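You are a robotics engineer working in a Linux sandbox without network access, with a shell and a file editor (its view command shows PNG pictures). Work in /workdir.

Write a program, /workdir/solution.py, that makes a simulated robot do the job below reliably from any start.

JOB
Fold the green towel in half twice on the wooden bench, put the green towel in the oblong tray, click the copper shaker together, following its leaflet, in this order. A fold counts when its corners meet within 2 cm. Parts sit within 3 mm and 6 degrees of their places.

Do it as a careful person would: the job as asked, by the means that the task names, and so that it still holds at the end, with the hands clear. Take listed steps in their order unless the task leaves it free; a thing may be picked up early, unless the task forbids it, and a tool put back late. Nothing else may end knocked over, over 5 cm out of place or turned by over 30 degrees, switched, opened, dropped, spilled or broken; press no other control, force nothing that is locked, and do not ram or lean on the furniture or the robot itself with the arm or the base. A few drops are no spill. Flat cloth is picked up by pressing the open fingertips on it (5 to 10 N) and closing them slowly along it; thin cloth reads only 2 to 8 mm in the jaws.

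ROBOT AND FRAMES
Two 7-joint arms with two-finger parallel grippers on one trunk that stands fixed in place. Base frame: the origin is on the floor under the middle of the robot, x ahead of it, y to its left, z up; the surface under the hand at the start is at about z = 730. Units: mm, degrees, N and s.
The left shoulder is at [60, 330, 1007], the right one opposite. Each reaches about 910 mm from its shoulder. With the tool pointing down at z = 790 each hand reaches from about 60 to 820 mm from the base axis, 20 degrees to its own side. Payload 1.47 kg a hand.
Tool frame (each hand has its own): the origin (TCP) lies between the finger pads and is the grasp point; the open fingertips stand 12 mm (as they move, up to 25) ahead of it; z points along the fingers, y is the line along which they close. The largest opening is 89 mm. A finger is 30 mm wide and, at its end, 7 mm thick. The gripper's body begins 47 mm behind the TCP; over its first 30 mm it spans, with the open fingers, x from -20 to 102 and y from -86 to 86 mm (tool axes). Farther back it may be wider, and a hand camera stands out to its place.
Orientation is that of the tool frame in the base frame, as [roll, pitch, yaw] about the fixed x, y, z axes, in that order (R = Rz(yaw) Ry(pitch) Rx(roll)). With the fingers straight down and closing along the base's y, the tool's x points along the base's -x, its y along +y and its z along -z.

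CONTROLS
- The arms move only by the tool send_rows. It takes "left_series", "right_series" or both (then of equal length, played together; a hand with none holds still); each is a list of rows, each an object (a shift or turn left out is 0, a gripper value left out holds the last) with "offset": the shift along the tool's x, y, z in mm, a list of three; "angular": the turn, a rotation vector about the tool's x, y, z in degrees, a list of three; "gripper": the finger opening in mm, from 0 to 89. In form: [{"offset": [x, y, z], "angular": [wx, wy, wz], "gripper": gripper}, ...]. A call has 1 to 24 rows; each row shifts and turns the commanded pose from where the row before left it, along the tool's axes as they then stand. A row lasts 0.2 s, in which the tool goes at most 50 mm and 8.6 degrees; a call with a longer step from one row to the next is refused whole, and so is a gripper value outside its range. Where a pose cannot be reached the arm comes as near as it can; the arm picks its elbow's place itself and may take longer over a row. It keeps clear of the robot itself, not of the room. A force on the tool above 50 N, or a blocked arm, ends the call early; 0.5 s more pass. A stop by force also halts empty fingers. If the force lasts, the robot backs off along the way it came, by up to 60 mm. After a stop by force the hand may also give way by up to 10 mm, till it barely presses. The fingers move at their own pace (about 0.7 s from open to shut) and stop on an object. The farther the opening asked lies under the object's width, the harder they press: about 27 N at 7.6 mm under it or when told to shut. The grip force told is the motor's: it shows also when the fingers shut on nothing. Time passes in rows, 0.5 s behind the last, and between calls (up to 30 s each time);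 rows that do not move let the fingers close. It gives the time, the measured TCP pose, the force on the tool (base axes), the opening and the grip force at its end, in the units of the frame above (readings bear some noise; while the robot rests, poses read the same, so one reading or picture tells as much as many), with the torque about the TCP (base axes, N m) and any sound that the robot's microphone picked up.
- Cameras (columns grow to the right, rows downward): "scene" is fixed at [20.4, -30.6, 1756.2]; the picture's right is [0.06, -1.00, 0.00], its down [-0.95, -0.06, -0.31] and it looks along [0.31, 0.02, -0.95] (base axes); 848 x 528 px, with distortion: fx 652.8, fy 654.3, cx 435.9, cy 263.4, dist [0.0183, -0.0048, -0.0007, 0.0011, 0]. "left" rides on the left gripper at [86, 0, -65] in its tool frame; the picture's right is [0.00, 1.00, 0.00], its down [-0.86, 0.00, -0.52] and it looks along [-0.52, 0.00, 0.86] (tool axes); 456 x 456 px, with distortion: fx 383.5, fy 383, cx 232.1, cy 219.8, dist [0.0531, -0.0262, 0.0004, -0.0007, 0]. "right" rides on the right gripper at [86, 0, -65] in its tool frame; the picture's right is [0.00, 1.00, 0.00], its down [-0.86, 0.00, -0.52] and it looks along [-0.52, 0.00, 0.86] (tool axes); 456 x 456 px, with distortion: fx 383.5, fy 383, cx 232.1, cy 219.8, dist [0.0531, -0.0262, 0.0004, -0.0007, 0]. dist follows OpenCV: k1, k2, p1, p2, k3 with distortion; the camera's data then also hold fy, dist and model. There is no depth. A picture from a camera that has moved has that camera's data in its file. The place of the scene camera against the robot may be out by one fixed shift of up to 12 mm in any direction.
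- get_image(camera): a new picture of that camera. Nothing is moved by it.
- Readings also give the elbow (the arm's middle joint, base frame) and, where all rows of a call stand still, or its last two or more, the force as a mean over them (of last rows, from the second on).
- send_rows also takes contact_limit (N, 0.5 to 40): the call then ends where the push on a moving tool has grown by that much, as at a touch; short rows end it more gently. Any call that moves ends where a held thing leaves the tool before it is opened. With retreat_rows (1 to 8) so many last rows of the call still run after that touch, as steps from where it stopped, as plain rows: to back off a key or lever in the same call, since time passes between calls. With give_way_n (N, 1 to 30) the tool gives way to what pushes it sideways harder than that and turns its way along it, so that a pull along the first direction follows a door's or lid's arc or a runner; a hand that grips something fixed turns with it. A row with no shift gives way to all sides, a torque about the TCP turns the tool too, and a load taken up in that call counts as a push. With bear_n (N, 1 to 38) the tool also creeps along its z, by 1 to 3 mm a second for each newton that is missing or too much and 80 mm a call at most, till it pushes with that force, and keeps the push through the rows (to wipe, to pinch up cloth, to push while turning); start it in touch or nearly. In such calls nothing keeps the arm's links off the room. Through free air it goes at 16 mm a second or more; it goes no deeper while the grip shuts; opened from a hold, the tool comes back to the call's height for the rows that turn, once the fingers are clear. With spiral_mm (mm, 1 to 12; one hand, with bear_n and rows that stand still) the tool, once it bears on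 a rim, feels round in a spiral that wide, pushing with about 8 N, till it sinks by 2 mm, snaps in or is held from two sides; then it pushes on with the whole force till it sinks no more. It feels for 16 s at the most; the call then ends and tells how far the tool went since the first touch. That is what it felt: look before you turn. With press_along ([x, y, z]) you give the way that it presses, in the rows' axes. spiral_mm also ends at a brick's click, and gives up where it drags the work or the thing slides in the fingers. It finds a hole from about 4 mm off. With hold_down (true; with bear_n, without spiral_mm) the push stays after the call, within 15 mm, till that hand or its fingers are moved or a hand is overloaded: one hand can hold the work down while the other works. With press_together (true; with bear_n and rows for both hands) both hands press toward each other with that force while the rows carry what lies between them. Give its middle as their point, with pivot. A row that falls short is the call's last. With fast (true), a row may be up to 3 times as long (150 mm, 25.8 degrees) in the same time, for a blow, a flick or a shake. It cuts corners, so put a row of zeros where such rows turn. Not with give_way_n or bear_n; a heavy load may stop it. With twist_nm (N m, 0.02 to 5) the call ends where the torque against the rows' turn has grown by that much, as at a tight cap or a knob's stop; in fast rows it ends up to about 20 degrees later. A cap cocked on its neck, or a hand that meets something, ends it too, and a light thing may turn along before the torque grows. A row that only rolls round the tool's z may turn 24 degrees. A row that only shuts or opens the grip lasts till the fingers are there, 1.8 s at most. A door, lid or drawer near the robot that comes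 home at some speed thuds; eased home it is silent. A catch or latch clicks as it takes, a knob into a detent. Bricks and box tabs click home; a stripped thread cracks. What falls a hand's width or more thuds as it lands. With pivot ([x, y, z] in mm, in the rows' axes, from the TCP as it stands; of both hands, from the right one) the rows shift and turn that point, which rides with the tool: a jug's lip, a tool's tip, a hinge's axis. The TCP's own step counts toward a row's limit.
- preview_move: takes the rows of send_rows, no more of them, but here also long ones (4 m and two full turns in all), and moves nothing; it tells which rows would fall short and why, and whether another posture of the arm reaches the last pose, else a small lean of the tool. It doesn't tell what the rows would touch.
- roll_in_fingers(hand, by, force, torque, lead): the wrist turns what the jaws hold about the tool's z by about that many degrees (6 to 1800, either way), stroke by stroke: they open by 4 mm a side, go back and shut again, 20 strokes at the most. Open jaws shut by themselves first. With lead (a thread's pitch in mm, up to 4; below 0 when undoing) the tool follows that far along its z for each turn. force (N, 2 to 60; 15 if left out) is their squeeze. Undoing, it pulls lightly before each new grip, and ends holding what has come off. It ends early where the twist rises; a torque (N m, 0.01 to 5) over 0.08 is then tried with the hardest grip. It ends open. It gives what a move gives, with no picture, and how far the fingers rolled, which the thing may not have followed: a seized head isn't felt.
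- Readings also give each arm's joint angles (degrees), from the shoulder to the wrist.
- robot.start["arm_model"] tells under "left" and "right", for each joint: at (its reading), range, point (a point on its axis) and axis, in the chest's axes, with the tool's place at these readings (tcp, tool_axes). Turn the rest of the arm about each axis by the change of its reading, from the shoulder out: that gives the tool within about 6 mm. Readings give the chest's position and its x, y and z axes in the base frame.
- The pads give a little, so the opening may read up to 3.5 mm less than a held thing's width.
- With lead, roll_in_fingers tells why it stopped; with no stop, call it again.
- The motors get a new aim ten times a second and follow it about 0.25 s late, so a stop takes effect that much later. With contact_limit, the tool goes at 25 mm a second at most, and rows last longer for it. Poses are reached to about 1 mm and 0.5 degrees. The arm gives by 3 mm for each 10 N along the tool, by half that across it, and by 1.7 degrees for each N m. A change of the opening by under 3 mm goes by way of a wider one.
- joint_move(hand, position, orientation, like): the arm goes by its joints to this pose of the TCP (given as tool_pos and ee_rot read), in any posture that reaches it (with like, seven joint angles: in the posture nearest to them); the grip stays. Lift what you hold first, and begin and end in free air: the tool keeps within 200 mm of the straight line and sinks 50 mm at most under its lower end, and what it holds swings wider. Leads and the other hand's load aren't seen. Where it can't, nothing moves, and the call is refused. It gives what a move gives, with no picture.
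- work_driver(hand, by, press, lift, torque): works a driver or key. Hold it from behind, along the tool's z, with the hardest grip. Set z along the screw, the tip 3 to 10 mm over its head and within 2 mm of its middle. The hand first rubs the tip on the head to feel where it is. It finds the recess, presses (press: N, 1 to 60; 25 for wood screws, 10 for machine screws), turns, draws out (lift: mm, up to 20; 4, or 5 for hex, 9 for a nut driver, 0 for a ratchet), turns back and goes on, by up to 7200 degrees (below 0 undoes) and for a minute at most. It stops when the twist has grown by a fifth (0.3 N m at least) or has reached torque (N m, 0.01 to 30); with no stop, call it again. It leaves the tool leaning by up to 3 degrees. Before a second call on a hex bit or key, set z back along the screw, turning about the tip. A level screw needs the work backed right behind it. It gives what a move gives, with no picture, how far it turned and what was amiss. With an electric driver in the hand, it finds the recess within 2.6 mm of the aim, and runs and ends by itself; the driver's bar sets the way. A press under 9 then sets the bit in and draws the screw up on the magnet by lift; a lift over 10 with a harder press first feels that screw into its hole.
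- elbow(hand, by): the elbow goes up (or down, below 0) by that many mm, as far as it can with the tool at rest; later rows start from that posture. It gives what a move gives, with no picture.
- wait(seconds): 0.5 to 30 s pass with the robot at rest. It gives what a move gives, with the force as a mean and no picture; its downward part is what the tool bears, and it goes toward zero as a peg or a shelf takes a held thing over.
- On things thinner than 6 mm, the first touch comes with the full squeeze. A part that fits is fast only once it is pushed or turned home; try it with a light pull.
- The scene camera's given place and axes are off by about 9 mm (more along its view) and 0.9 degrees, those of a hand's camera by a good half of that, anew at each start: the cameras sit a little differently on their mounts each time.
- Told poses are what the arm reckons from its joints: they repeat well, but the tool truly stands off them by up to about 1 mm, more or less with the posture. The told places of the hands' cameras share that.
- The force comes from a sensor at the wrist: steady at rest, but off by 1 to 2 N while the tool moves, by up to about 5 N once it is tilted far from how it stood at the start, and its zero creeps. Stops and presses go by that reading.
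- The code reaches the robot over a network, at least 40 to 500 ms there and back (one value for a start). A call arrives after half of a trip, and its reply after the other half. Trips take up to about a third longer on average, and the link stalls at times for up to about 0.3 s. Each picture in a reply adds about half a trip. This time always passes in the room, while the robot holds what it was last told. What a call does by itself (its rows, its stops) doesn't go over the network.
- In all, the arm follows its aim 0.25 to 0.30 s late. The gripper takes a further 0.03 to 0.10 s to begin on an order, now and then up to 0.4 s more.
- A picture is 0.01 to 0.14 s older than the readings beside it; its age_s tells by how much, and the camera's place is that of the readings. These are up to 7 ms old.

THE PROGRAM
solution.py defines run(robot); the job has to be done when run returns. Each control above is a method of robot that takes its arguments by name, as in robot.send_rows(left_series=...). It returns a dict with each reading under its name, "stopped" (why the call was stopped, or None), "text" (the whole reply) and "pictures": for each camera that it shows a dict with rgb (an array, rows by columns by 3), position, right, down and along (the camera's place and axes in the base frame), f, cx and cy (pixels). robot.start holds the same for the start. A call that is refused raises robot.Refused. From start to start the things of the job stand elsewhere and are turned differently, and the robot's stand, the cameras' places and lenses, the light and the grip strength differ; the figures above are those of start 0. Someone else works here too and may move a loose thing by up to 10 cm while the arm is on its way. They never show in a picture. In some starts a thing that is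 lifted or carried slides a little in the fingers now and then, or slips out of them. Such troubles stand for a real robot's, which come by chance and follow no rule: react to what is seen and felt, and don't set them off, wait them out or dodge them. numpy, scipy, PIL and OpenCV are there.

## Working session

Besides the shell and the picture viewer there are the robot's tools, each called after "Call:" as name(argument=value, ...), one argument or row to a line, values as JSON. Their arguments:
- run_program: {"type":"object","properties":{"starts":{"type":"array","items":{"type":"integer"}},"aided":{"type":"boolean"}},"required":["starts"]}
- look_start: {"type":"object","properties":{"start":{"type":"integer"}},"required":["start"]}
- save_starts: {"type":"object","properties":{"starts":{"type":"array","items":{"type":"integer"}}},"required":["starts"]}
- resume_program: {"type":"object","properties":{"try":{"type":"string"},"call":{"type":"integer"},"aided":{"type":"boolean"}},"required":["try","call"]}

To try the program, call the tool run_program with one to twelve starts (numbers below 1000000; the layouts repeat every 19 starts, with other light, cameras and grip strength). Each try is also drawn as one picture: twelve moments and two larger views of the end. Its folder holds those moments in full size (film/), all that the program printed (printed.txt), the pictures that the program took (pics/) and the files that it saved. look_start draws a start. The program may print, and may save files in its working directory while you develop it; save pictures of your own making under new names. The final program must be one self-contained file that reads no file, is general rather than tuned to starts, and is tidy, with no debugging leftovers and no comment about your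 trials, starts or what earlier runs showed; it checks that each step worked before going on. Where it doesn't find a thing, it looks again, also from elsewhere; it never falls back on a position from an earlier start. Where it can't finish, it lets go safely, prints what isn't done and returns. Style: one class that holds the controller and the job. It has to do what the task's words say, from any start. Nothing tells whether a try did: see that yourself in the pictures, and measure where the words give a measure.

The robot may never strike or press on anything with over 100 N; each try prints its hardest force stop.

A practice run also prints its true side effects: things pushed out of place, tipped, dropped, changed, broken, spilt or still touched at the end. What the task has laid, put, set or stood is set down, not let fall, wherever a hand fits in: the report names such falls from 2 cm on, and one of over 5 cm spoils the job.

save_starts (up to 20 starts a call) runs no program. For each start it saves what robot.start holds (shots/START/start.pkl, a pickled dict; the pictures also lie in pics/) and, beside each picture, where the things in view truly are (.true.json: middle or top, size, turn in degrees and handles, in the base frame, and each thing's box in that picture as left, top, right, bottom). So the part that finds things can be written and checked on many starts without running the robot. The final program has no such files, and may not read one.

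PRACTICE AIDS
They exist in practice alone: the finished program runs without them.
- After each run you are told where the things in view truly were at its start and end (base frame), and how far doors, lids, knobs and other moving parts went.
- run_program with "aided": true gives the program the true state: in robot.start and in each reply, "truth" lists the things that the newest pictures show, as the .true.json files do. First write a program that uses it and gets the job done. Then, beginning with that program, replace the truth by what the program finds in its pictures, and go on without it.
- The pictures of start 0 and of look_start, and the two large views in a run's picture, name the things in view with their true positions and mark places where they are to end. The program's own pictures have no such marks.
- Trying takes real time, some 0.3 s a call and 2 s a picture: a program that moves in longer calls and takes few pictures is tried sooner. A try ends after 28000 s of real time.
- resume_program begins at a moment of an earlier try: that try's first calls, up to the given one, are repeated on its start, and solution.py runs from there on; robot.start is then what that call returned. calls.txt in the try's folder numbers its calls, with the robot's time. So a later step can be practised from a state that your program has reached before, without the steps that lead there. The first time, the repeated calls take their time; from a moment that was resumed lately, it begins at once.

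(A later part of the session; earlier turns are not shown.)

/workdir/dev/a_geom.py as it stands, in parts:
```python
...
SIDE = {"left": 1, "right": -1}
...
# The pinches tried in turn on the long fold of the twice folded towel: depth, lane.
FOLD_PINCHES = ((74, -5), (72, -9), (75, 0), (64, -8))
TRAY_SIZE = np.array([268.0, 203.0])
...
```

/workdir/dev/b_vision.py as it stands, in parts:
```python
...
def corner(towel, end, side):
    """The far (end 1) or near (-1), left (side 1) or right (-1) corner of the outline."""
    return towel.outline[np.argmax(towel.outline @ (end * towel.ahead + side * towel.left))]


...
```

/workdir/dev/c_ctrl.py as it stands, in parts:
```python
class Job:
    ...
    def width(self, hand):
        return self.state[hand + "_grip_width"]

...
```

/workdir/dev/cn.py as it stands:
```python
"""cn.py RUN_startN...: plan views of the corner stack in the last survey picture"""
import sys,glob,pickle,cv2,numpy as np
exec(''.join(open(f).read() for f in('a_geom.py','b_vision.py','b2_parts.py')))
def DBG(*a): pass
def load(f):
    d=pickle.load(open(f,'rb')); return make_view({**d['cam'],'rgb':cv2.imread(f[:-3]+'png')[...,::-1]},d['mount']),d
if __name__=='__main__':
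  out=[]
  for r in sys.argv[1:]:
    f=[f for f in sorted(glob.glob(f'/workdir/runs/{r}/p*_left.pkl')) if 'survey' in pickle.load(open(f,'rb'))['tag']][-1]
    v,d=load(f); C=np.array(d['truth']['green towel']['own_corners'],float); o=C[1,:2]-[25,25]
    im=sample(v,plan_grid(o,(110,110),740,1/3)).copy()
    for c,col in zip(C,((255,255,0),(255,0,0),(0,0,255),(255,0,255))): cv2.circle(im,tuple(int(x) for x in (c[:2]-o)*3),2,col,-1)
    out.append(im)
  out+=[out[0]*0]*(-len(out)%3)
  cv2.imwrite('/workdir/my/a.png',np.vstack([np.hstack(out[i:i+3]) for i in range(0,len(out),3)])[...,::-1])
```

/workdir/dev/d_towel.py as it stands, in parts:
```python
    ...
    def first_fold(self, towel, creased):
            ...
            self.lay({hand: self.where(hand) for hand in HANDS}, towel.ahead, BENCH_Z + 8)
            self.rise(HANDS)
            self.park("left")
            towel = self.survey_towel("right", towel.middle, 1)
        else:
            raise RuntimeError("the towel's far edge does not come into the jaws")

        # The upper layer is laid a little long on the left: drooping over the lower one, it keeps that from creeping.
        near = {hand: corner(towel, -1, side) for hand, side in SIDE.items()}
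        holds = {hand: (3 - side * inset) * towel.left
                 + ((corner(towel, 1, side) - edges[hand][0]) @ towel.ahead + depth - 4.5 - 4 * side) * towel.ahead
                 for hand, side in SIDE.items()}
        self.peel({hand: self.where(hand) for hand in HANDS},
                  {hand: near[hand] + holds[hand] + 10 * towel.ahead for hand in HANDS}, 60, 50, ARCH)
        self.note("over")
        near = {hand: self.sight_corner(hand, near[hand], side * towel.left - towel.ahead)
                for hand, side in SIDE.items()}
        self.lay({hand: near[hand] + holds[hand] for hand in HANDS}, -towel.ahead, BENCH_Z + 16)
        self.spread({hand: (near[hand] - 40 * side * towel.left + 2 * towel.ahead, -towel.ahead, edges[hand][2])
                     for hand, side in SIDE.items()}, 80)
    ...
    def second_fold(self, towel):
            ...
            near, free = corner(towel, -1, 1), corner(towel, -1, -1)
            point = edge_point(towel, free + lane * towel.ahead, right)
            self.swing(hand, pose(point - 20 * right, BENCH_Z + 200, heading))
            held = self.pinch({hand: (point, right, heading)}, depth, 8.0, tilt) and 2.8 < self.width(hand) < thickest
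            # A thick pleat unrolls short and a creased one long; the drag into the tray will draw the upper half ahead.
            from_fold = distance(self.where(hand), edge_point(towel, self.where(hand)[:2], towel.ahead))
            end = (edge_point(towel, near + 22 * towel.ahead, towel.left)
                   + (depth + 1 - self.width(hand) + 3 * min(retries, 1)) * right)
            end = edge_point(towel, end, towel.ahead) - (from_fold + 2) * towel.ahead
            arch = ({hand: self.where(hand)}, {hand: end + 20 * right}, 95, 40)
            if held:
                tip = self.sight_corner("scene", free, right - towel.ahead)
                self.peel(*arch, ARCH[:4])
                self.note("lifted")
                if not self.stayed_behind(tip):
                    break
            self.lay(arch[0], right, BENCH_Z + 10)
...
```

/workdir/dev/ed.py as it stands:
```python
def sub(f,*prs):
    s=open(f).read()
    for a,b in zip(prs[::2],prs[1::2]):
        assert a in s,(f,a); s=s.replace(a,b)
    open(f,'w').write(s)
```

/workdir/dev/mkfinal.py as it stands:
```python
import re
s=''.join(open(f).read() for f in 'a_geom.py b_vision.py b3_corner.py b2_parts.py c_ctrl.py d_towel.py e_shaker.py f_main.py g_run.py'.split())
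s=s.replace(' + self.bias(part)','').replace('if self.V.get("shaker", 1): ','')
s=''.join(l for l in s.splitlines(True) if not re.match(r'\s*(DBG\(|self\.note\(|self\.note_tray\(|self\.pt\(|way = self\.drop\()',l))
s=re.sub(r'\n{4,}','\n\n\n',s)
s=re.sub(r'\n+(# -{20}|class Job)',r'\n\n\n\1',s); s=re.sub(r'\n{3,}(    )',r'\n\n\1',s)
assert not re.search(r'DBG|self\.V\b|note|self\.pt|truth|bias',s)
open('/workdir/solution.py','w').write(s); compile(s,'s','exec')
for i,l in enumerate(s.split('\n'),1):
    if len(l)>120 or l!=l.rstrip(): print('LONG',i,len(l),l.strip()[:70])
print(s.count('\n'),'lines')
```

```bash
cd /workdir/dev; python3 - <<'E'
from ed import sub
sub('d_towel.py',"""        near = {hand: corner(towel, -1, side) for hand, side in SIDE.items()}
        holds = {hand: (3 - side * inset) * towel.left
                 + ((corner(towel, 1, side) - edges[hand][0]) @ towel.ahead + depth - 4.5 - 4 * side) * towel.ahead
""","""        spare = {"left": 4.5 if creased else 7.0, "right": 0.5}
        near = {hand: corner(towel, -1, side) for hand, side in SIDE.items()}
        holds = {hand: (3 - side * inset) * towel.left
                 + ((corner(towel, 1, side) - edges[hand][0]) @ towel.ahead + depth - spare[hand]) * towel.ahead
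""")
sub('d_towel.py',"(from_fold + 2)","(from_fold + 0.6 * self.width(hand))")
sub('a_geom.py',"((74, -5), (72, -9)","((75, -5), (72, -9)")
E
cat g25.py; cat mm.py; for r in 123_start107 124_start102 125_start143 125_start35 123_start142; do echo $r; grep -B4 "dbg short" ../runs/$r/log.txt | grep "^#" | head -1; grep -A3 "EVENpat" ../runs/$r/log.txt | cut -c1-60 | tail -3; done; tail -5 ../runs/123_start107/calls.txt; tail -3 ../runs/123_start107/log.txt | cut -c1-80
```

```text
def run(robot):
    s=Dev(robot); V=s.V=VAR; s.mount.update({h:np.array(m) for h,m in V['M'].items()}); s.look('left')
    mid=np.array(s.truth['green towel']['centre'][:2]); t=s.survey_towel('left',mid,4); s.note('before')
    for c,dx,dy,hd,w,F,sx,sy in V['ops']:
        p=pose(s.corners()[c,:2]+dx*t.ahead+dy*t.left,0,bearing(t.ahead)+hd)
        s.slide({'left':(p,sx*t.ahead+sy*t.left)},opening=w,force=F,floor=TRAY_FLOOR_Z); t=s.survey_towel('left',mid,4)
"""mm.py RUN_startN: both mounts as a dict"""
import sys,glob,pickle,json
d=f'/workdir/runs/{sys.argv[1]}'
if glob.glob(d+'/p*_left.pkl'):
    print({h:pickle.load(open(sorted(glob.glob(f'{d}/p*_{h}.pkl'))[-1],'rb'))['mount'].round(3).tolist() for h in('left','right')})
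else:
    exec(open('cn.py').read().split("if __name__")[0]); o={}
    for h in HANDS:
        P=[{**json.load(open(f)),'rgb':cv2.imread(f[:-4]+'png')[...,::-1]} for f in sorted(glob.glob(f'{d}/pics/*_{h}.json'))[1:4]]
        v=make_view(P[2]); m=see_towel(v,on_plane(v,[v.matrix[:2,2]],732)[0],span=900,scale=2).middle
        o[h]=fit_mount([P[2],P[0],P[1]],m).round(3).tolist()
    print(o)
123_start107
#136 [grip<view_from_above]  t=301.7 l [608.8, 256.0, 943.6] [91, 0, 0] F[0.3, 0.0, 0.3] w88.8 g0.1 J[8, 17, 0, 99, 0, 64, 99] M[0.01, 0.06, 0.0]
#126 [grip<view_from_above]  t=283.6 l [622.0, 361.1, 946.3]
#127 [view_from_above<survey_towel] joint_move t=286.2 l [56
#128 PIC p024_left view_from_above<survey_towel
124_start102
#142 [grip<view_from_above]  t=311.6 l [418.2, 395.2, 944.6] [92, 0, 0] F[0.1, 0.5, -1.0] w88.8 g0.1 J[-12, -19, 2, 140, 0, 59, 82] M[-0.06, 0.02, 0.01]
#132 [grip<view_from_above]  t=292.5 l [470.1, 512.3, 947.3]
#133 [view_from_above<survey_towel] joint_move t=295.5 l [41
#134 PIC p024_left view_from_above<survey_towel
125_start143
#157 [grip<view_from_above]  t=310.9 l [380.4, 386.8, 945.1] [93, 0, 0] F[0.1, 0.6, -0.6] w88.8 g0.1 J[-12, -27, 2, 146, 1, 61, 82] M[-0.08, 0.02, 0.0]
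#147 [grip<view_from_above]  t=294.0 l [427.6, 479.9, 947.4]
#148 [view_from_above<survey_towel] joint_move t=296.7 l [37
#149 PIC p026_left view_from_above<survey_towel
125_start35
#126 [grip<view_from_above]  t=284.7 l [493.8, 416.0, 944.2] [91, 0, 0] F[0.0, 0.1, -0.2] w88.9 g0.0 J[-13, -4, 1, 125, 0, 59, 80] M[-0.02, 0.0, 0.0]
#116 [grip<view_from_above]  t=265.7 l [545.0, 506.6, 947.4]
#117 [view_from_above<survey_towel] joint_move t=268.6 l [48
#118 PIC p023_left view_from_above<survey_towel
123_start142
#119 [grip<view_from_above]  t=243.2 l [508.5, 354.6, 944.7] [90, 0, 0] F[-1.0, -0.3, 0.6] w88.8 g0.1 J[-6, -2, 2, 124, 0, 59, 87] M[0.04, -0.15, 0.0]
#109 [grip<view_from_above]  t=226.4 l [552.1, 460.2, 947.0]
#110 [view_from_above<survey_towel] joint_move t=229.1 l [49
#111 PIC p022_left view_from_above<survey_towel
135 299.7 s send_rows
136 301.7 s send_rows
137 304.5 s joint_move
138 304.8 s get_image
139 307.2 s joint_move
   dbg short [ -8.84 -14.52]
ALL OK
#139 [park<stand_clear] joint_move t=307.2 l [299.5, 470.3, 1050.4] [0, 0, 0] F[
```

```bash
cd /workdir/dev; ls; cat d_towel.py
```

```text
a_geom.py
armgen.py
b2_parts.py
b3_corner.py
b3_corner_084.py
b_vision.py
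bd.sh
c_ctrl.py
cn.py
core0.py
crop.py
d_towel.py
d_towel_035.py
d_towel_051.py
d_towel_057.py
d_towel_062.py
d_towel_084.py
d_towel_094.py
d_towel_097.py
d_towel_113.py
d_towel_old.py
devmix.py
dr.py
e1.py
e10.py
e2.py
e3.py
e4.py
e5.py
e6.py
e7.py
e8.py
e9.py
e_shaker.py
e_shaker_old.py
ed.py
ev.py
f1.py
f1a.py
f2.py
f2a.npy
f2a.py
f2b.py
f2c.py
f2d.py
f2s.py
f3.py
f3s.py
f4.py
f5.py
f_main.py
final_062.py
final_097.py
final_110.py
final_113.py
flat.b64
g1.py
g10.py
g11.py
g12.py
g13.py
g14.py
g15.py
g16.py
g17.py
g18.py
g19.py
g2.py
g20.py
g21.py
g22.py
g23.py
g24.py
g25.py
g26.py
g27.py
g28.py
g29.py
g3.py
g4.py
g5.py
g6.py
g7.py
g8.py
g9.py
g_run.py
h_dev.py
ids.py
ids_gen.py
last.sh
le.py
lg.py
lg.sh
lib0.py
lint.py
lp.sh
m1.py
mk.sh
mkfinal.py
ml.py
mm.py
mo.py
mock.py
mont.py
obj.py
off.py
pc.py
pp.py
pv.py
r1.sh
r2.sh
r3.sh
r4.sh
r5.sh
rs.sh
s2.py
s3.npy
s3.py
s4.py
s5.npy
s5.py
sm.sh
sq.py
st.py
sv.py
t1.py
t10.py
t11.py
t12.py
t13.py
t14.py
t15.py
t16.py
t2.py
t3.py
t4.py
t5.py
t6.py
t7.py
t8.py
t9.py
tl.sh
tr.py
tw.sh
vis0.py
ws.sh
x6.py

    # ------------------------------------------------------------ finding the towel and the tray

    def find_towel(self):
        """The towel's rough middle, from the scene camera or else from a hand's."""
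        towel = see_towel(self.look("scene"), (550, 0), span=1400, scale=3.0)
        for hand in HANDS:
            if towel is None:
                spot = self.shoulder[hand] + [450.0, -SIDE[hand] * 130.0]
                towel = see_towel(make_view(self.view_from_above(hand, spot, 490)), spot, span=900, scale=2.0)
                self.park(hand)
        if towel is None:
            raise RuntimeError("the towel is not seen")
        return towel.middle

    def calibrate(self, hand, middle):
        """Find how the hand camera sits on its mount, from three views of the flat towel."""
        out = self.azimuth(hand, middle)
        for turn in (110, 90, 125):
            pictures = [self.view_from_above(hand, middle, 360, out + way * turn, 20.0) for way in (-1, 1)]
            mount = fit_mount([self.view_from_above(hand, middle - [60.0, 0.0], 490, 0.0, 5.0)] + pictures, middle)
            if mount is not None:
                self.mount[hand] = mount
                return
        raise RuntimeError(f"the {hand} camera's views of the towel do not agree")

    def survey_towel(self, hand, middle, layers):
        """Measure the whole towel from above, aiming so far short of it that the fingers hide no corner."""
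        height, short = {1: (490.0, 83.0), 2: (490.0, 40.0), 4: (340.0, 27.0)}[layers]
        for _ in range(4):
            view = make_view(self.view_from_above(hand, middle - [short, 0.0], height), self.mount[hand])
            towel = see_towel(view, middle, BENCH_Z + layers * LAYER)
            if towel and towel.whole and towel.middle[0] > middle[0] - 15 * layers:
                return towel
            middle, height = towel.middle if towel else self.find_towel(), min(height + 80, 520.0)
        raise RuntimeError("the towel is not seen whole")

    def find_tray(self, around):
        for shift in ((-30, 0), (60, 120), (60, -120), (-100, 250)):
            spot = np.asarray(around) + shift
            self.tray = see_tray(make_view(self.view_from_above("left", spot, 450), self.mount["left"]), spot)
            if self.tray:
                self.note_tray(self.tray)
                return self.tray
        raise RuntimeError("the tray is not seen")

    def sight_corner(self, camera, guess, way):
        """The towel's corner that points along `way`, as that camera now sees it close to `guess`."""
        towel = see_towel(self.look(camera), guess, span=200)
        close = towel.outline[np.linalg.norm((towel.outline - guess) * [1, 3], axis=1) < 50] if towel else []
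        return close[np.argmax(close @ way)] if len(close) else guess

    def stayed_behind(self, spot):
        """Whether the scene camera still sees cloth at this spot. From low on the left the lifted end hides it."""
        view = self.look("scene")
        hidden = view.position[1] - spot[1] > 0.7 * (view.position[2] - BENCH_Z)
        towel = None if hidden else see_towel(view, spot, span=200)
        DBG("rest", 999 if towel is None else np.linalg.norm(towel.outline - spot, axis=1).min())
        return towel is not None and np.linalg.norm(towel.outline - spot, axis=1).min() < 25

    # ------------------------------------------------------------ handling cloth

    def touch(self, poses, opening, force, floor=BENCH_Z):
        """Lower the fingertips onto the cloth at these poses and bear on it."""
        low = floor + tips(opening) + 9
        ready = self.move({hand: [(pose(p, low + above, p[3], p[4:]), opening) for above in (50, 12, 0)]
                           for hand, p in poses.items()}, step=35)
        return ready and self.move({hand: [(self.where(hand), opening)] * 9 for hand in poses}, bear_n=force)

    def pinch(self, edges, depth, force, tilt, floor=BENCH_Z):
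        """Gather `depth` of cloth from an edge into the jaws: one finger pins it, the other sweeps it in.

        `edges` gives for each hand the point on the edge, the way out from the towel and the heading.
        """
        opening = depth + 6.0
        back = depth - opening / 2 - tips(opening) * np.sin(np.radians(tilt))
        poses = {hand: pose(point - outward * back, 0, heading, lean(bearing(-outward), tilt))
                 for hand, (point, outward, heading) in edges.items()}
        if not self.touch(poses, opening, force, floor):
            return False
        widths = np.append(np.linspace(opening, 0, int(opening / 5) + 3)[1:], [0, 0])
        self.move({hand: [(shifted(self.where(hand), edges[hand][1] * (w - opening) / 2,
                                   0.8 * (tips(max(w, 19)) - tips(opening))), w)
                          for w in widths] for hand in edges}, bear_n=force)
        self.note(f"pinched w{[self.width(hand) for hand in edges]}")
        return all(self.width(hand) > 1.0 for hand in edges)

    def peel(self, starts, ends, height, low, parts):
        """Peel the held edge back and carry it along these parts of an arch that ends `low` above the bench."""
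        return self.move({hand: [(pose(start[:2] + (ends[hand] - start[:2]) * part,
                                       BENCH_Z + 6 + tips(0) + height * np.sin(np.pi * part) + (low - 6) * part,
                                       start[3]), 0.0) for part in parts] for hand, start in starts.items()}, step=25)

    def lay(self, ends, onward, low):
        """Lower the held edge to `low` at `ends` and let go, the trailing finger standing still."""
        down = {hand: pose(end, low + tips(0), self.where(hand)[3]) for hand, end in ends.items()}
        self.move({hand: [(p, 0.0)] for hand, p in down.items()}, step=8)
        self.note("down")
        self.move({hand: [(shifted(p, onward * opening / 2, up), opening)
                          for opening, up in ((11, 0), (22, 0), (33, 0), (44, 0), (44, 15), (44, 60))]
                   for hand, p in down.items()}, step=15)
        self.note("opened")

    def spread(self, strokes, length, floor=BENCH_Z):
        """Smooth `length` of cloth out: one finger pins it, the other strokes lightly away from that one.

        `strokes` gives for each hand the stroke's end, its way and the heading.
        """
        tilt, force = 3.0, 6.0
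        poses = {hand: pose(end - onward * length, 0, heading, lean(bearing(onward), tilt))
                 for hand, (end, onward, heading) in strokes.items()}
        if self.touch(poses, 4.0, force, floor):
            widths = np.append(np.linspace(4, length, int(length / 5))[1:], [length] * 2)
            self.move({hand: [(shifted(self.where(hand), strokes[hand][1] * (w - 4) / 2,
                                       tips(w) - tips(4) + np.radians(tilt) * (w - 4) / 2), w)
                              for w in widths] for hand in strokes}, bear_n=force)
        self.rise(strokes, 80)

    def slide(self, ways, turn=0.0, opening=70.0, force=5.0, floor=BENCH_Z):
        """Press the open fingers on the towel, slide it and then turn it; `ways` gives each hand's start and shift."""
        starts = {hand: start for hand, (start, _) in ways.items()}
        self.rise(starts, 140)
        if (all([self.swing(hand, pose(p, BENCH_Z + 180, p[3])) for hand, p in starts.items()])
                and self.touch(starts, opening, force, floor + 5)):
            for turned in sorted({0.0, turn}, key=abs):
                self.move({hand: [(pose(p[:2] + shift, self.where(hand)[2], p[3] + turned), None)]
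                           for hand, (p, shift) in ways.items()}, step=10, turn=7.6, bear_n=force)
        self.rise(starts)
        self.note(f"slid {[np.round(w[1]).tolist() for w in ways.values()]}".replace("[","(").replace("]",")"))

    def shift_corners(self, towel, end, left, right):
        """Bear on the wide towel close to its far (end 1) or near (-1) corners and shift these as given."""
        self.slide({hand: (pose(corner(towel, end, side) - 70 * (end * towel.ahead + side * towel.left), 0,
                                bearing(-side * towel.left)), shift)
                    for hand, side, shift in (("right", -1, right), ("left", 1, left))})

    # ------------------------------------------------------------ the towel's steps

    def draw_near(self, towel, bench_edge):
        """Slide the flat towel, if need be, so that its far edge is in reach and it is clear of leaflet and tray."""
        too_far = max(distance(corner(towel, 1, side) - 55 * side * towel.left, self.shoulder[hand]) - REACH
                      for hand, side in SIDE.items())
        too_close = 50 - cKDTree(towel.outline).query(self.leaflet)[0].min(initial=1000.0)
        pull = max(min(max(too_far, too_close), towel.outline[:, 0].min() - bench_edge - 15), 0.0)
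        gap = off_tray(self.tray, towel.outline).min()
        shift = -pull * towel.ahead - (17 - gap if gap < 8 else 0.0) * self.tray.left
        DBG("pull", too_far, too_close, gap, shift)
        if np.linalg.norm(shift) < 9:
            return towel
        self.shift_corners(towel, -1, shift, shift)
        self.park("left")
        return self.survey_towel("right", towel.middle + shift, 1)

    def pull_tray_off(self, towel, caught):
        """Hold the towel down close to where it is caught, pull the tray off it by the rim and set the tray back."""
        tray, heading = self.tray, bearing(self.tray.ahead)
        spots = [caught - inset * tray.left for inset in range(60, 380, 10)]
        spot = next((spot for spot in spots if distance(spot, self.shoulder["right"]) < REACH - 35), spots[-1])
        along = np.clip((caught - tray.middle) @ tray.ahead, -98.0, 98.0)
        rim = pose(tray.middle + along * tray.ahead + (TRAY_SIZE[1] / 2 - 2) * tray.left,
                   TRAY_FLOOR_Z + 4 + tips(19), heading)
        self.swing("right", pose(spot, BENCH_Z + 180, heading))
        self.swing("left", shifted(rim, z=150))
        if (self.move({"left": [(shifted(rim, z=up), 44.0) for up in (60, 20, 0)] + [(rim, 0.0)] * 3}, step=25)
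                and self.touch({"right": pose(spot, 0, heading)}, 0.0, 10.0)):
            self.move({"right": [(self.where("right"), None)] * 8}, bear_n=36, hold_down=True)
            hardest = 0.0
            for gone in range(8, 73, 4):
                moved = self.move({"left": [(shifted(rim, gone * tray.left), 0.0)]})
                pull = -tray.left @ self.state["left_force"][:2]
                hardest = max(hardest, pull)
                self.note(f"tug {gone} {pull:.1f} {self.state['right_force']}")
                if not moved or pull < hardest / 4 - 2 or pull > 40:
                    break
            self.move({"left": [(shifted(rim, min(gone, 22) * tray.left), 0.0)]}, step=8)
        self.grip(["left"], 44.0)
        self.rise(HANDS)

    def free_towel(self, towel):
        """Make sure that the towel's edge has not stayed caught at the tray; gives the towel as it then lies."""
        for _ in range(3):
            gaps = off_tray(self.tray, towel.outline)
            DBG("free", gaps.min())
            if gaps.min() > 6:
                return towel
            self.pull_tray_off(towel, towel.outline[np.argmin(gaps)])
            self.note("freed")
            self.park("right")
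            self.find_tray(self.tray.middle)
            self.park("left")
            towel = self.survey_towel("right", towel.middle, 1)
        raise RuntimeError("the towel does not come free of the tray")

    def flatten(self, towel):
        """Draw the far corners apart if the edge between them lies in wrinkles; gives the towel as it then lies."""
        for _ in range(2):
            slack = towel.sides[2] - distance(corner(towel, 1, 1), corner(towel, 1, -1))
            DBG("slack", slack)
            if slack > 10:
                self.shift_corners(towel, 1, np.zeros(2), -slack * towel.left)
                self.park("left")
                towel = self.survey_towel("right", towel.middle, 1)
        return towel

    def first_fold(self, towel, creased):
        """Bring the far edge onto the near one with both hands; gives the folded towel.

        A creased towel is held closer to its corners, which would else follow the crease.
        """
        depth, usual = 38.0, 28 if creased else 55
        for inset, thinnest, thickest in ((usual, 2.0, 6.0), (usual - 7, 2.0, 6.0), (usual + 7, 1.0, 9.0)):
            edges = {hand: (edge_point(towel, corner(towel, 1, side) - side * inset * towel.left, towel.ahead),
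                            towel.ahead, bearing(-side * towel.left)) for hand, side in (("right", -1), ("left", 1))}
            for hand, (point, _, heading) in edges.items():
                self.swing(hand, pose(point - 70 * towel.ahead, BENCH_Z + 250, heading))
            if self.pinch(edges, depth, 7.0, 0.0) and all(thinnest < self.width(hand) < thickest for hand in HANDS):
                break
            self.lay({hand: self.where(hand) for hand in HANDS}, towel.ahead, BENCH_Z + 8)
            self.rise(HANDS)
            self.park("left")
            towel = self.survey_towel("right", towel.middle, 1)
        else:
            raise RuntimeError("the towel's far edge does not come into the jaws")

        # The upper layer is laid a little long on the left: drooping over the lower one, it keeps that from creeping.
        spare = {"left": 4.5 if creased else 7.0, "right": 0.5}
        near = {hand: corner(towel, -1, side) for hand, side in SIDE.items()}
        holds = {hand: (3 - side * inset) * towel.left
                 + ((corner(towel, 1, side) - edges[hand][0]) @ towel.ahead + depth - spare[hand]) * towel.ahead
                 for hand, side in SIDE.items()}
        self.peel({hand: self.where(hand) for hand in HANDS},
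                  {hand: near[hand] + holds[hand] + 10 * towel.ahead for hand in HANDS}, 60, 50, ARCH)
        self.note("over")
        near = {hand: self.sight_corner(hand, near[hand], side * towel.left - towel.ahead)
                for hand, side in SIDE.items()}
        self.lay({hand: near[hand] + holds[hand] for hand in HANDS}, -towel.ahead, BENCH_Z + 16)
        self.spread({hand: (near[hand] - 40 * side * towel.left + 2 * towel.ahead, -towel.ahead, edges[hand][2])
                     for hand, side in SIDE.items()}, 80)
        self.note("FOLD1")
        self.rise(HANDS)
        self.park("right")
        strip = self.survey_towel("left", towel.middle - towel.sides[0] / 4 * towel.ahead, 2)
        DBG("sides", towel.sides, strip.sides)
        if np.abs(strip.sides * [2, 2, 1] - towel.sides).max() > FOLD_SLACK:
            raise RuntimeError("the corners of the first fold do not meet")
        return strip

    def make_room(self, towel, bench_edge):
        """Slide the once folded towel, if need be, so that it is on the bench with room for a hand at both ends."""
        hold = pose(corner(towel, -1, -1) + 66 * towel.ahead + 17 * towel.left, BENCH_Z + tips(46),
                    bearing(towel.ahead))
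        points, outline = self.obstacles(PARTS[0]), cKDTree(towel.outline)

        def merit(shift):
            gaps = [10, room(shifted(hold, shift), 48, points)]
            gaps += [outline.query(self.places[part.name] - shift)[0] - part.size / 2 + 4
                     for part in PARTS if part.name in self.places]
            from_tray = off_tray(self.tray, towel.outline + shift).min()
            from_edge = towel.outline[:, 0].min() + shift[0] - bench_edge
            return 3 * min(gaps) + min(4 * from_tray, from_tray, 16) + min(from_edge, 3) - np.linalg.norm(shift) / 5

        best = max((np.array([x, y], float) for x in range(0, 91, 10) for y in range(-30, 51, 5)), key=merit)
        DBG("room", best, merit(best), merit(np.zeros(2)))
        if merit(best) < merit(np.zeros(2)) + 4:
            return towel
        self.park("left")
        self.shift_corners(towel, -1, best, best)
        self.park("right")
        return self.survey_towel("left", towel.middle + best, 2)

    def second_fold(self, towel):
        """Bring the right end onto the left one; gives the folded towel."""
        hand = min(HANDS, key=lambda h: distance(corner(towel, -1, -SIDE[h]), self.shoulder[h]))
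        if hand == "right":
            self.park("left")
            towel = self.survey_towel(hand, towel.middle, 2)
        sides = towel.sides
        for retries, (depth, lane, tilt, thickest) in enumerate(END_PINCHES):
            right, heading = -towel.left, bearing(towel.ahead)
            near, free = corner(towel, -1, 1), corner(towel, -1, -1)
            point = edge_point(towel, free + lane * towel.ahead, right)
            self.swing(hand, pose(point - 20 * right, BENCH_Z + 200, heading))
            held = self.pinch({hand: (point, right, heading)}, depth, 8.0, tilt) and 2.8 < self.width(hand) < thickest
            # A thick pleat unrolls short and a creased one long; the drag into the tray will draw the upper half ahead.
            from_fold = distance(self.where(hand), edge_point(towel, self.where(hand)[:2], towel.ahead))
            end = (edge_point(towel, near + 22 * towel.ahead, towel.left)
                   + (depth + 1 - self.width(hand) + 3 * min(retries, 1)) * right)
            end = edge_point(towel, end, towel.ahead) - (from_fold + 0.6 * self.width(hand)) * towel.ahead
            arch = ({hand: self.where(hand)}, {hand: end + 20 * right}, 95, 40)
            if held:
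                tip = self.sight_corner("scene", free, right - towel.ahead)
                self.peel(*arch, ARCH[:4])
                self.note("lifted")
                if not self.stayed_behind(tip):
                    break
            self.lay(arch[0], right, BENCH_Z + 10)
            towel = self.survey_towel(hand, towel.middle, 2)
        else:
            raise RuntimeError("the two layers of the towel's end do not come into the jaws")

        self.peel(*arch, ARCH[4:])
        self.lay({hand: end}, towel.left, BENCH_Z + 16)
        for along in (lane, 25, 125):
            self.spread({hand: (near + along * towel.ahead + 6 * right, towel.left, heading)}, 84, BENCH_Z + 5)
        self.note("FOLD2")
        self.park("right")
        folded = self.survey_towel("left", towel.middle + sides[2] / 4 * towel.left, 4)
        DBG("sides", sides * [1, 1, 0.5], folded.sides)
        if np.abs(folded.sides * [1, 1, 2] - sides).max() > FOLD_SLACK:
            raise RuntimeError("the corners of the second fold do not meet")
        return folded

    def turn_to_tray(self, towel):
        """Slide the folded towel beside the tray and turn its long fold toward it; gives the towel."""
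        tray = self.find_tray(self.tray.middle)
        place = tray.middle - 290 * tray.left
        turn = 90 + bearing(tray.ahead) - bearing(towel.ahead)
        out = self.azimuth("left", (place + towel.middle) / 2)
        self.slide({"left": (pose(towel.middle, 0, out - turn / 2), place - towel.middle)}, turn)
        towel = self.survey_towel("left", place, 4)
        if towel.sides[0] < towel.sides[2]:
            raise RuntimeError("the towel has not turned to fit the tray")
        return towel

    def lay_in_tray(self, towel):
        """Draw the towel in over the rim by a deep pinch of its long fold, and pat that down; gives the towel."""
        for depth, lane in FOLD_PINCHES:
            tray, point = self.tray, edge_point(towel, towel.middle + lane * towel.ahead, towel.left)
            width = (point - edge_point(towel, point, -towel.left)) @ towel.left
            floor = TRAY_FLOOR_Z if off_tray(tray, point) < 0 else BENCH_Z
            self.swing("left", pose(point - 40 * towel.left, BENCH_Z + 170, bearing(towel.ahead)))
            held = self.pinch({"left": (point, towel.left, bearing(towel.ahead))}, depth, 13.0, 2.0, floor)
            lifted = pose(self.where("left"), BENCH_Z + 54 + tips(0), bearing(tray.ahead) + 3)
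            held = held and self.move({"left": [(lifted, 0.0)]}, step=10)
            self.note(f"lifted w{self.width('left')}")
            if held and self.width("left") > 3.8:
                end = tray.middle + lane * tray.ahead + (width / 2 - depth + 18) * tray.left
                self.move({"left": [(pose(end - 30 * tray.left, lifted[2], lifted[3]), 0.0)]}, step=10)
                self.lay({"left": end}, tray.left, TRAY_FLOOR_Z + 17)
                self.note("TRAY")
                hump = pose(end + (depth - 42) * tray.left, 0, bearing(tray.left))
                self.slide({"left": (hump, np.zeros(2))}, opening=35.0, force=6.0, floor=TRAY_FLOOR_Z + 3)
                self.note("EVENpat")
            else:
                end = lifted[:2] + 10 * tray.left
                self.lay({"left": end}, tray.left, floor + 17)
                self.note("TRAY")
            towel = self.survey_towel("left", end - 30 * tray.left, 4)
            tray = self.find_tray(tray.middle)
            DBG("inside", off_tray(tray, towel.outline).max(), towel.sides)
            if off_tray(tray, towel.outline).max() < 12:
                return towel
        raise RuntimeError("the towel does not lie inside the tray")

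    def even_up(self, towel, flat):
        """Stroke the upper layers back over the lowest one, if the rim has held that back, till the corners meet."""
        for allowed in (18.0, 19.0, 20.0, np.inf):
            top, way = see_top_corner(towel, flat, TRAY_FLOOR_Z + 5 * LAYER)
            DBG("short", way)
            if np.linalg.norm(way) < allowed or -way @ towel.left < 9:
                break
            start = pose(top + 45 * towel.ahead + 30 * towel.left, 0, bearing(towel.left))
            shift = (way @ towel.left - 1) * towel.left
            self.slide({"left": (start, shift)}, opening=10.0, force=10.0, floor=TRAY_FLOOR_Z)
            self.note("EVEN")
            towel = self.survey_towel("left", towel.middle, 4)
        if np.linalg.norm(way) > FOLD_SLACK:
            raise RuntimeError("the towel's corners no longer meet")
```

```bash
cd /workdir/dev; cat g25.py; cat bd.sh; cat mm.py; ls ../runs | tail -30
```

```text
def run(robot):
    s=Dev(robot); V=s.V=VAR; s.mount.update({h:np.array(m) for h,m in V['M'].items()}); s.look('left')
    mid=np.array(s.truth['green towel']['centre'][:2]); t=s.survey_towel('left',mid,4); s.note('before')
    for c,dx,dy,hd,w,F,sx,sy in V['ops']:
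        p=pose(s.corners()[c,:2]+dx*t.ahead+dy*t.left,0,bearing(t.ahead)+hd)
        s.slide({'left':(p,sx*t.ahead+sy*t.left)},opening=w,force=F,floor=TRAY_FLOOR_Z); t=s.survey_towel('left',mid,4)
#!/bin/bash
cd /workdir/dev; (cat a_geom.py b_vision.py b2_parts.py b3_corner.py c_ctrl.py d_towel.py e_shaker.py f_main.py ids_gen.py armgen.py h_dev.py; echo "VAR=$2"; cat $1) > ../solution.py; python3 -m py_compile ../solution.py
python3 lint.py ../solution.py
"""mm.py RUN_startN: both mounts as a dict"""
import sys,glob,pickle,json
d=f'/workdir/runs/{sys.argv[1]}'
if glob.glob(d+'/p*_left.pkl'):
    print({h:pickle.load(open(sorted(glob.glob(f'{d}/p*_{h}.pkl'))[-1],'rb'))['mount'].round(3).tolist() for h in('left','right')})
else:
    exec(open('cn.py').read().split("if __name__")[0]); o={}
    for h in HANDS:
        P=[{**json.load(open(f)),'rgb':cv2.imread(f[:-4]+'png')[...,::-1]} for f in sorted(glob.glob(f'{d}/pics/*_{h}.json'))[1:4]]
        v=make_view(P[2]); m=see_towel(v,on_plane(v,[v.matrix[:2,2]],732)[0],span=900,scale=2).middle
        o[h]=fit_mount([P[2],P[0],P[1]],m).round(3).tolist()
    print(o)
123_start142
123_start143
123_start28
123_start47
123_start9
123_start98
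124_start101
124_start102
124_start103
124_start104
124_start107
124_start108
124_start123
124_start142
124_start25
124_start47
124_start69
124_start85
125_start100
125_start102
125_start104
125_start107
125_start108
125_start109
125_start142
125_start143
125_start29
125_start35
125_start37
125_start99
```

```bash
cd /workdir/dev; ./bd.sh g25.py "dict(M=$(python3 mm.py 123_start107),ops=[(2,45,38,90,10,18,0,-44)])"
```

```text
(no output)
```

Call:
resume_program(
  try="123_start107",
  call=128,
  aided=true,
)

```text
start 107: the program ran to its end; ended at 307 s after 12 calls; force stops 0; side effects: none; picture: runs/126_start107/film.png
truly, at the start (base frame, mm): green towel middle [628.0, -33.0, 731.0], its own corners [[782.0, 183.0, 731.0], [483.0, 182.0, 731.0], [481.0, -240.0, 731.0], [780.0, -237.0, 737.0]], 100% lying open; wooden bench top [699.0, -301.0, 730.0], turned 90.0 degrees; tray top [627.0, 312.0, 734.0], turned -92.0 degrees; shaker boot middle [593.0, -330.0, 739.0], turned -48.0 degrees; shaker tin middle [471.0, -272.0, 774.0], turned -22.0 degrees; strainer middle [492.0, -374.0, 737.0], turned 16.0 degrees; shaker dome middle [708.0, -354.0, 751.0], turned 151.0 degrees; shaker cap middle [629.0, -421.0, 739.0], turned -102.0 degrees; blue box right front ear middle [463.0, -554.0, 731.0], turned to -0.0 degrees (shut 90.0, open 0.0); blue box inner wall middle [578.0, -501.0, 731.0], turned to 0.0 degrees (shut 90.0, open 0.0); blue box wall top middle [578.0, -528.0, 731.0], turned to -0.0 degrees (shut 90.0, open 0.0); blue box front wall middle [578.0, -555.0, 731.0], turned to -0.0 degrees (shut 90.0, open 0.0); blue box right side middle [463.0, -666.0, 731.0], turned to 0.0 degrees (shut 90.0, open 0.0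)
truly, at the end (base frame, mm): green towel middle [629.0, 293.0, 742.0], its own corners [[530.0, 228.0, 736.0], [541.0, 245.0, 735.0], [530.0, 219.0, 741.0], [525.0, 219.0, 736.0]], 25% lying open; wooden bench top [699.0, -301.0, 730.0], turned 90.0 degrees; tray top [627.0, 312.0, 734.0], turned -92.0 degrees; shaker boot middle [593.0, -330.0, 739.0], turned -48.0 degrees; shaker tin middle [471.0, -272.0, 774.0], turned -22.0 degrees; strainer middle [492.0, -374.0, 737.0], turned 16.0 degrees; shaker dome middle [708.0, -354.0, 751.0], turned 151.0 degrees; shaker cap middle [629.0, -421.0, 739.0], turned -102.0 degrees; oblong tray middle [627.0, 312.0, 740.0], turned -92.0 degrees; ring handle middle [555.0, 530.0, 760.0], turned 90.0 degrees; green shot cup middle [640.0, 530.0, 758.0], turned 90.0 degrees; yellow shot cup middle [720.0, 530.0, 758.0], turned 90.0 degrees; blue box right front ear middle [463.0, -554.0, 731.0], turned to -0.0 degrees (shut 90.0, open 0.0); blue shot cup middle [640.0, 605.0, 758.0], turned 90.0 degrees; red shot cup middle [720.0, 605.0, 758.0], turned 90.0 degrees; blue box right side middle [463.0, -666.0, 731.0], turned to 0.0 degrees (shut 90.0, open 0.0)
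truly, parts that move: blue box right front ear turns from 90 (shut) to 0 (open) degrees: -0 at the start, -0 to -0 on the way, -0 at the end; blue box inner wall turns from 90 (shut) to 0 (open) degrees: 0 at the start, 0 to 0 on the way, 0 at the end; blue box wall top turns from 90 (shut) to 0 (open) degrees: -0 at the start, -0 to -0 on the way, -0 at the end; blue box front wall turns from 90 (shut) to 0 (open) degrees: -0 at the start, -0 to -0 on the way, -0 at the end; blue box right side turns from 90 (shut) to 0 (open) degrees: 0 at the start, 0 to 0 on the way, 0 at the end; blue box left front ear turns from 90 (shut) to 0 (open) degrees: -0 at the start, -0 to -0 on the way, -0 at the end
```

```bash
cd /workdir; cat runs/126_start107/log.txt | cut -c1-250; grep -n "EVEN\|TRAY\|short" runs/123_start107/log.txt | cut -c1-250
```

```text
#1 PIC p001_left run<<module>
#2 [view_from_above<survey_towel] joint_move t=289.1 l [575.4, 307.3, 972.3] [0, 0, -28] F[0.6, -0.2, 0.5] w88.8 g0.0 J[1, -7, 2, 136, -3, 24, 5] M[0.03, 0.12, 0.03]
#3 PIC p002_left view_from_above<survey_towel
  towel before NL [538, 248, 735] FL-NL [-12, 1, 1] NR-NL [-16, 7, 5] FR-NR [-6, -1, -3] top 768 open 0.24 span 23 23
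#4 [slide<run] joint_move t=292.3 l [567.2, 292.4, 909.6] [90, 0, 0] F[0.5, -0.3, 0.4] w88.8 g0.1 J[2, 11, 2, 114, -1, 56, 95] M[0.06, 0.09, 0.0]
#5 [touch<slide]  t=294.3 l [567.0, 293.7, 773.9] [90, 0, 0] F[0.6, -0.2, 0.4] w9.6 g0.0 J[3, 24, 1, 120, -1, 36, 95] M[0.05, 0.1, 0.0]
#6 [touch<slide] B t=296.9 l [569.0, 293.5, 762.4] [90, 0, 0] F[-4.3, -0.2, 17.5] w9.6 g1.1 J[3, 26, 1, 119, -1, 35, 95] M[0.16, 0.31, 0.02]
#7 [slide<run] B t=298.7 l [570.7, 254.6, 762.2] [91, 0, -1] F[0.9, 7.1, 17.0] w9.6 g0.1 J[8, 27, 1, 119, -1, 34, 100] M[0.22, 0.11, 0.03]
#8 [rise<slide]  t=300.5 l [567.3, 249.9, 938.6] [90, 0, 0] F[0.6, -0.1, -0.4] w9.6 g0.0 J[8, 10, 1, 110, 0, 60, 99] M[0.02, 0.1, -0.01]
#9 [rise<slide]  t=301.5 l [567.2, 249.9, 950.8] [90, 0, 0] F[0.3, -0.1, 0.0] w9.6 g0.0 J[8, 9, 1, 109, 0, 62, 99] M[0.02, 0.07, -0.01]
  towel slid ((0.0, -44.0)) NL [541, 245, 735] FL-NL [-11, -17, 1] NR-NL [-11, -26, 6] FR-NR [-5, 0, -5] top 770 open 0.25 span 31 31
#10 [grip<view_from_above]  t=303.5 l [567.2, 249.9, 950.6] [90, 0, 0] F[0.5, 0.0, 0.3] w88.8 g0.0 J[8, 9, 1, 109, 0, 62, 99] M[0.01, 0.1, 0.0]
#11 [view_from_above<survey_towel] joint_move t=306.4 l [574.9, 307.4, 972.3] [0, 0, -28] F[0.5, -0.3, 0.3] w88.8 g0.1 J[4, -7, -2, 135, -4, 24, 6] M[0.05, 0.11, 0.03]
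#12 PIC p003_left view_from_above<survey_towel
128:    !! right hand out of reach, approached as far as the arm can: row 4 (row 4: the arm is stretched; short by 37.0 mm and 0.0 degrees)
130:    !! right hand out of reach, approached as far as the arm can: row 1 (row 1: the arm is stretched; short by 25.0 mm and 0.0 degrees)
162:  towel TRAY NL [533, 229, 735] FL-NL [-4, 29, 1] NR-NL [-7, 35, 8] FR-NR [-6, -3, -5] top 778 open 0.26 span 37 36
170:  towel EVENpat NL [533, 229, 735] FL-NL [-7, 29, 1] NR-NL [-13, 35, 7] FR-NR [-3, -3, -5] top 767 open 0.27 span 38 37
180:   dbg short [-30.37 -26.59]
187:  towel EVEN NL [534, 228, 735] FL-NL [-6, 28, 1] NR-NL [-9, 14, 5] FR-NR [-7, 6, -4] top 770 open 0.27 span 29 29
192:   dbg short [ -8.84 -14.52]
```

```bash
cd /workdir/dev; python3 mkfinal.py; python3 lint.py ../solution.py; python3 mock.py 32 057 | tail -5; wc ../solution.py; cp ../solution.py final_127.py
```

```text
1289 lines
Stopped, as the tin does not go into its place. Not done: clicking the shaker together.
mock calls 415
 1289  8216 68961 ../solution.py
```

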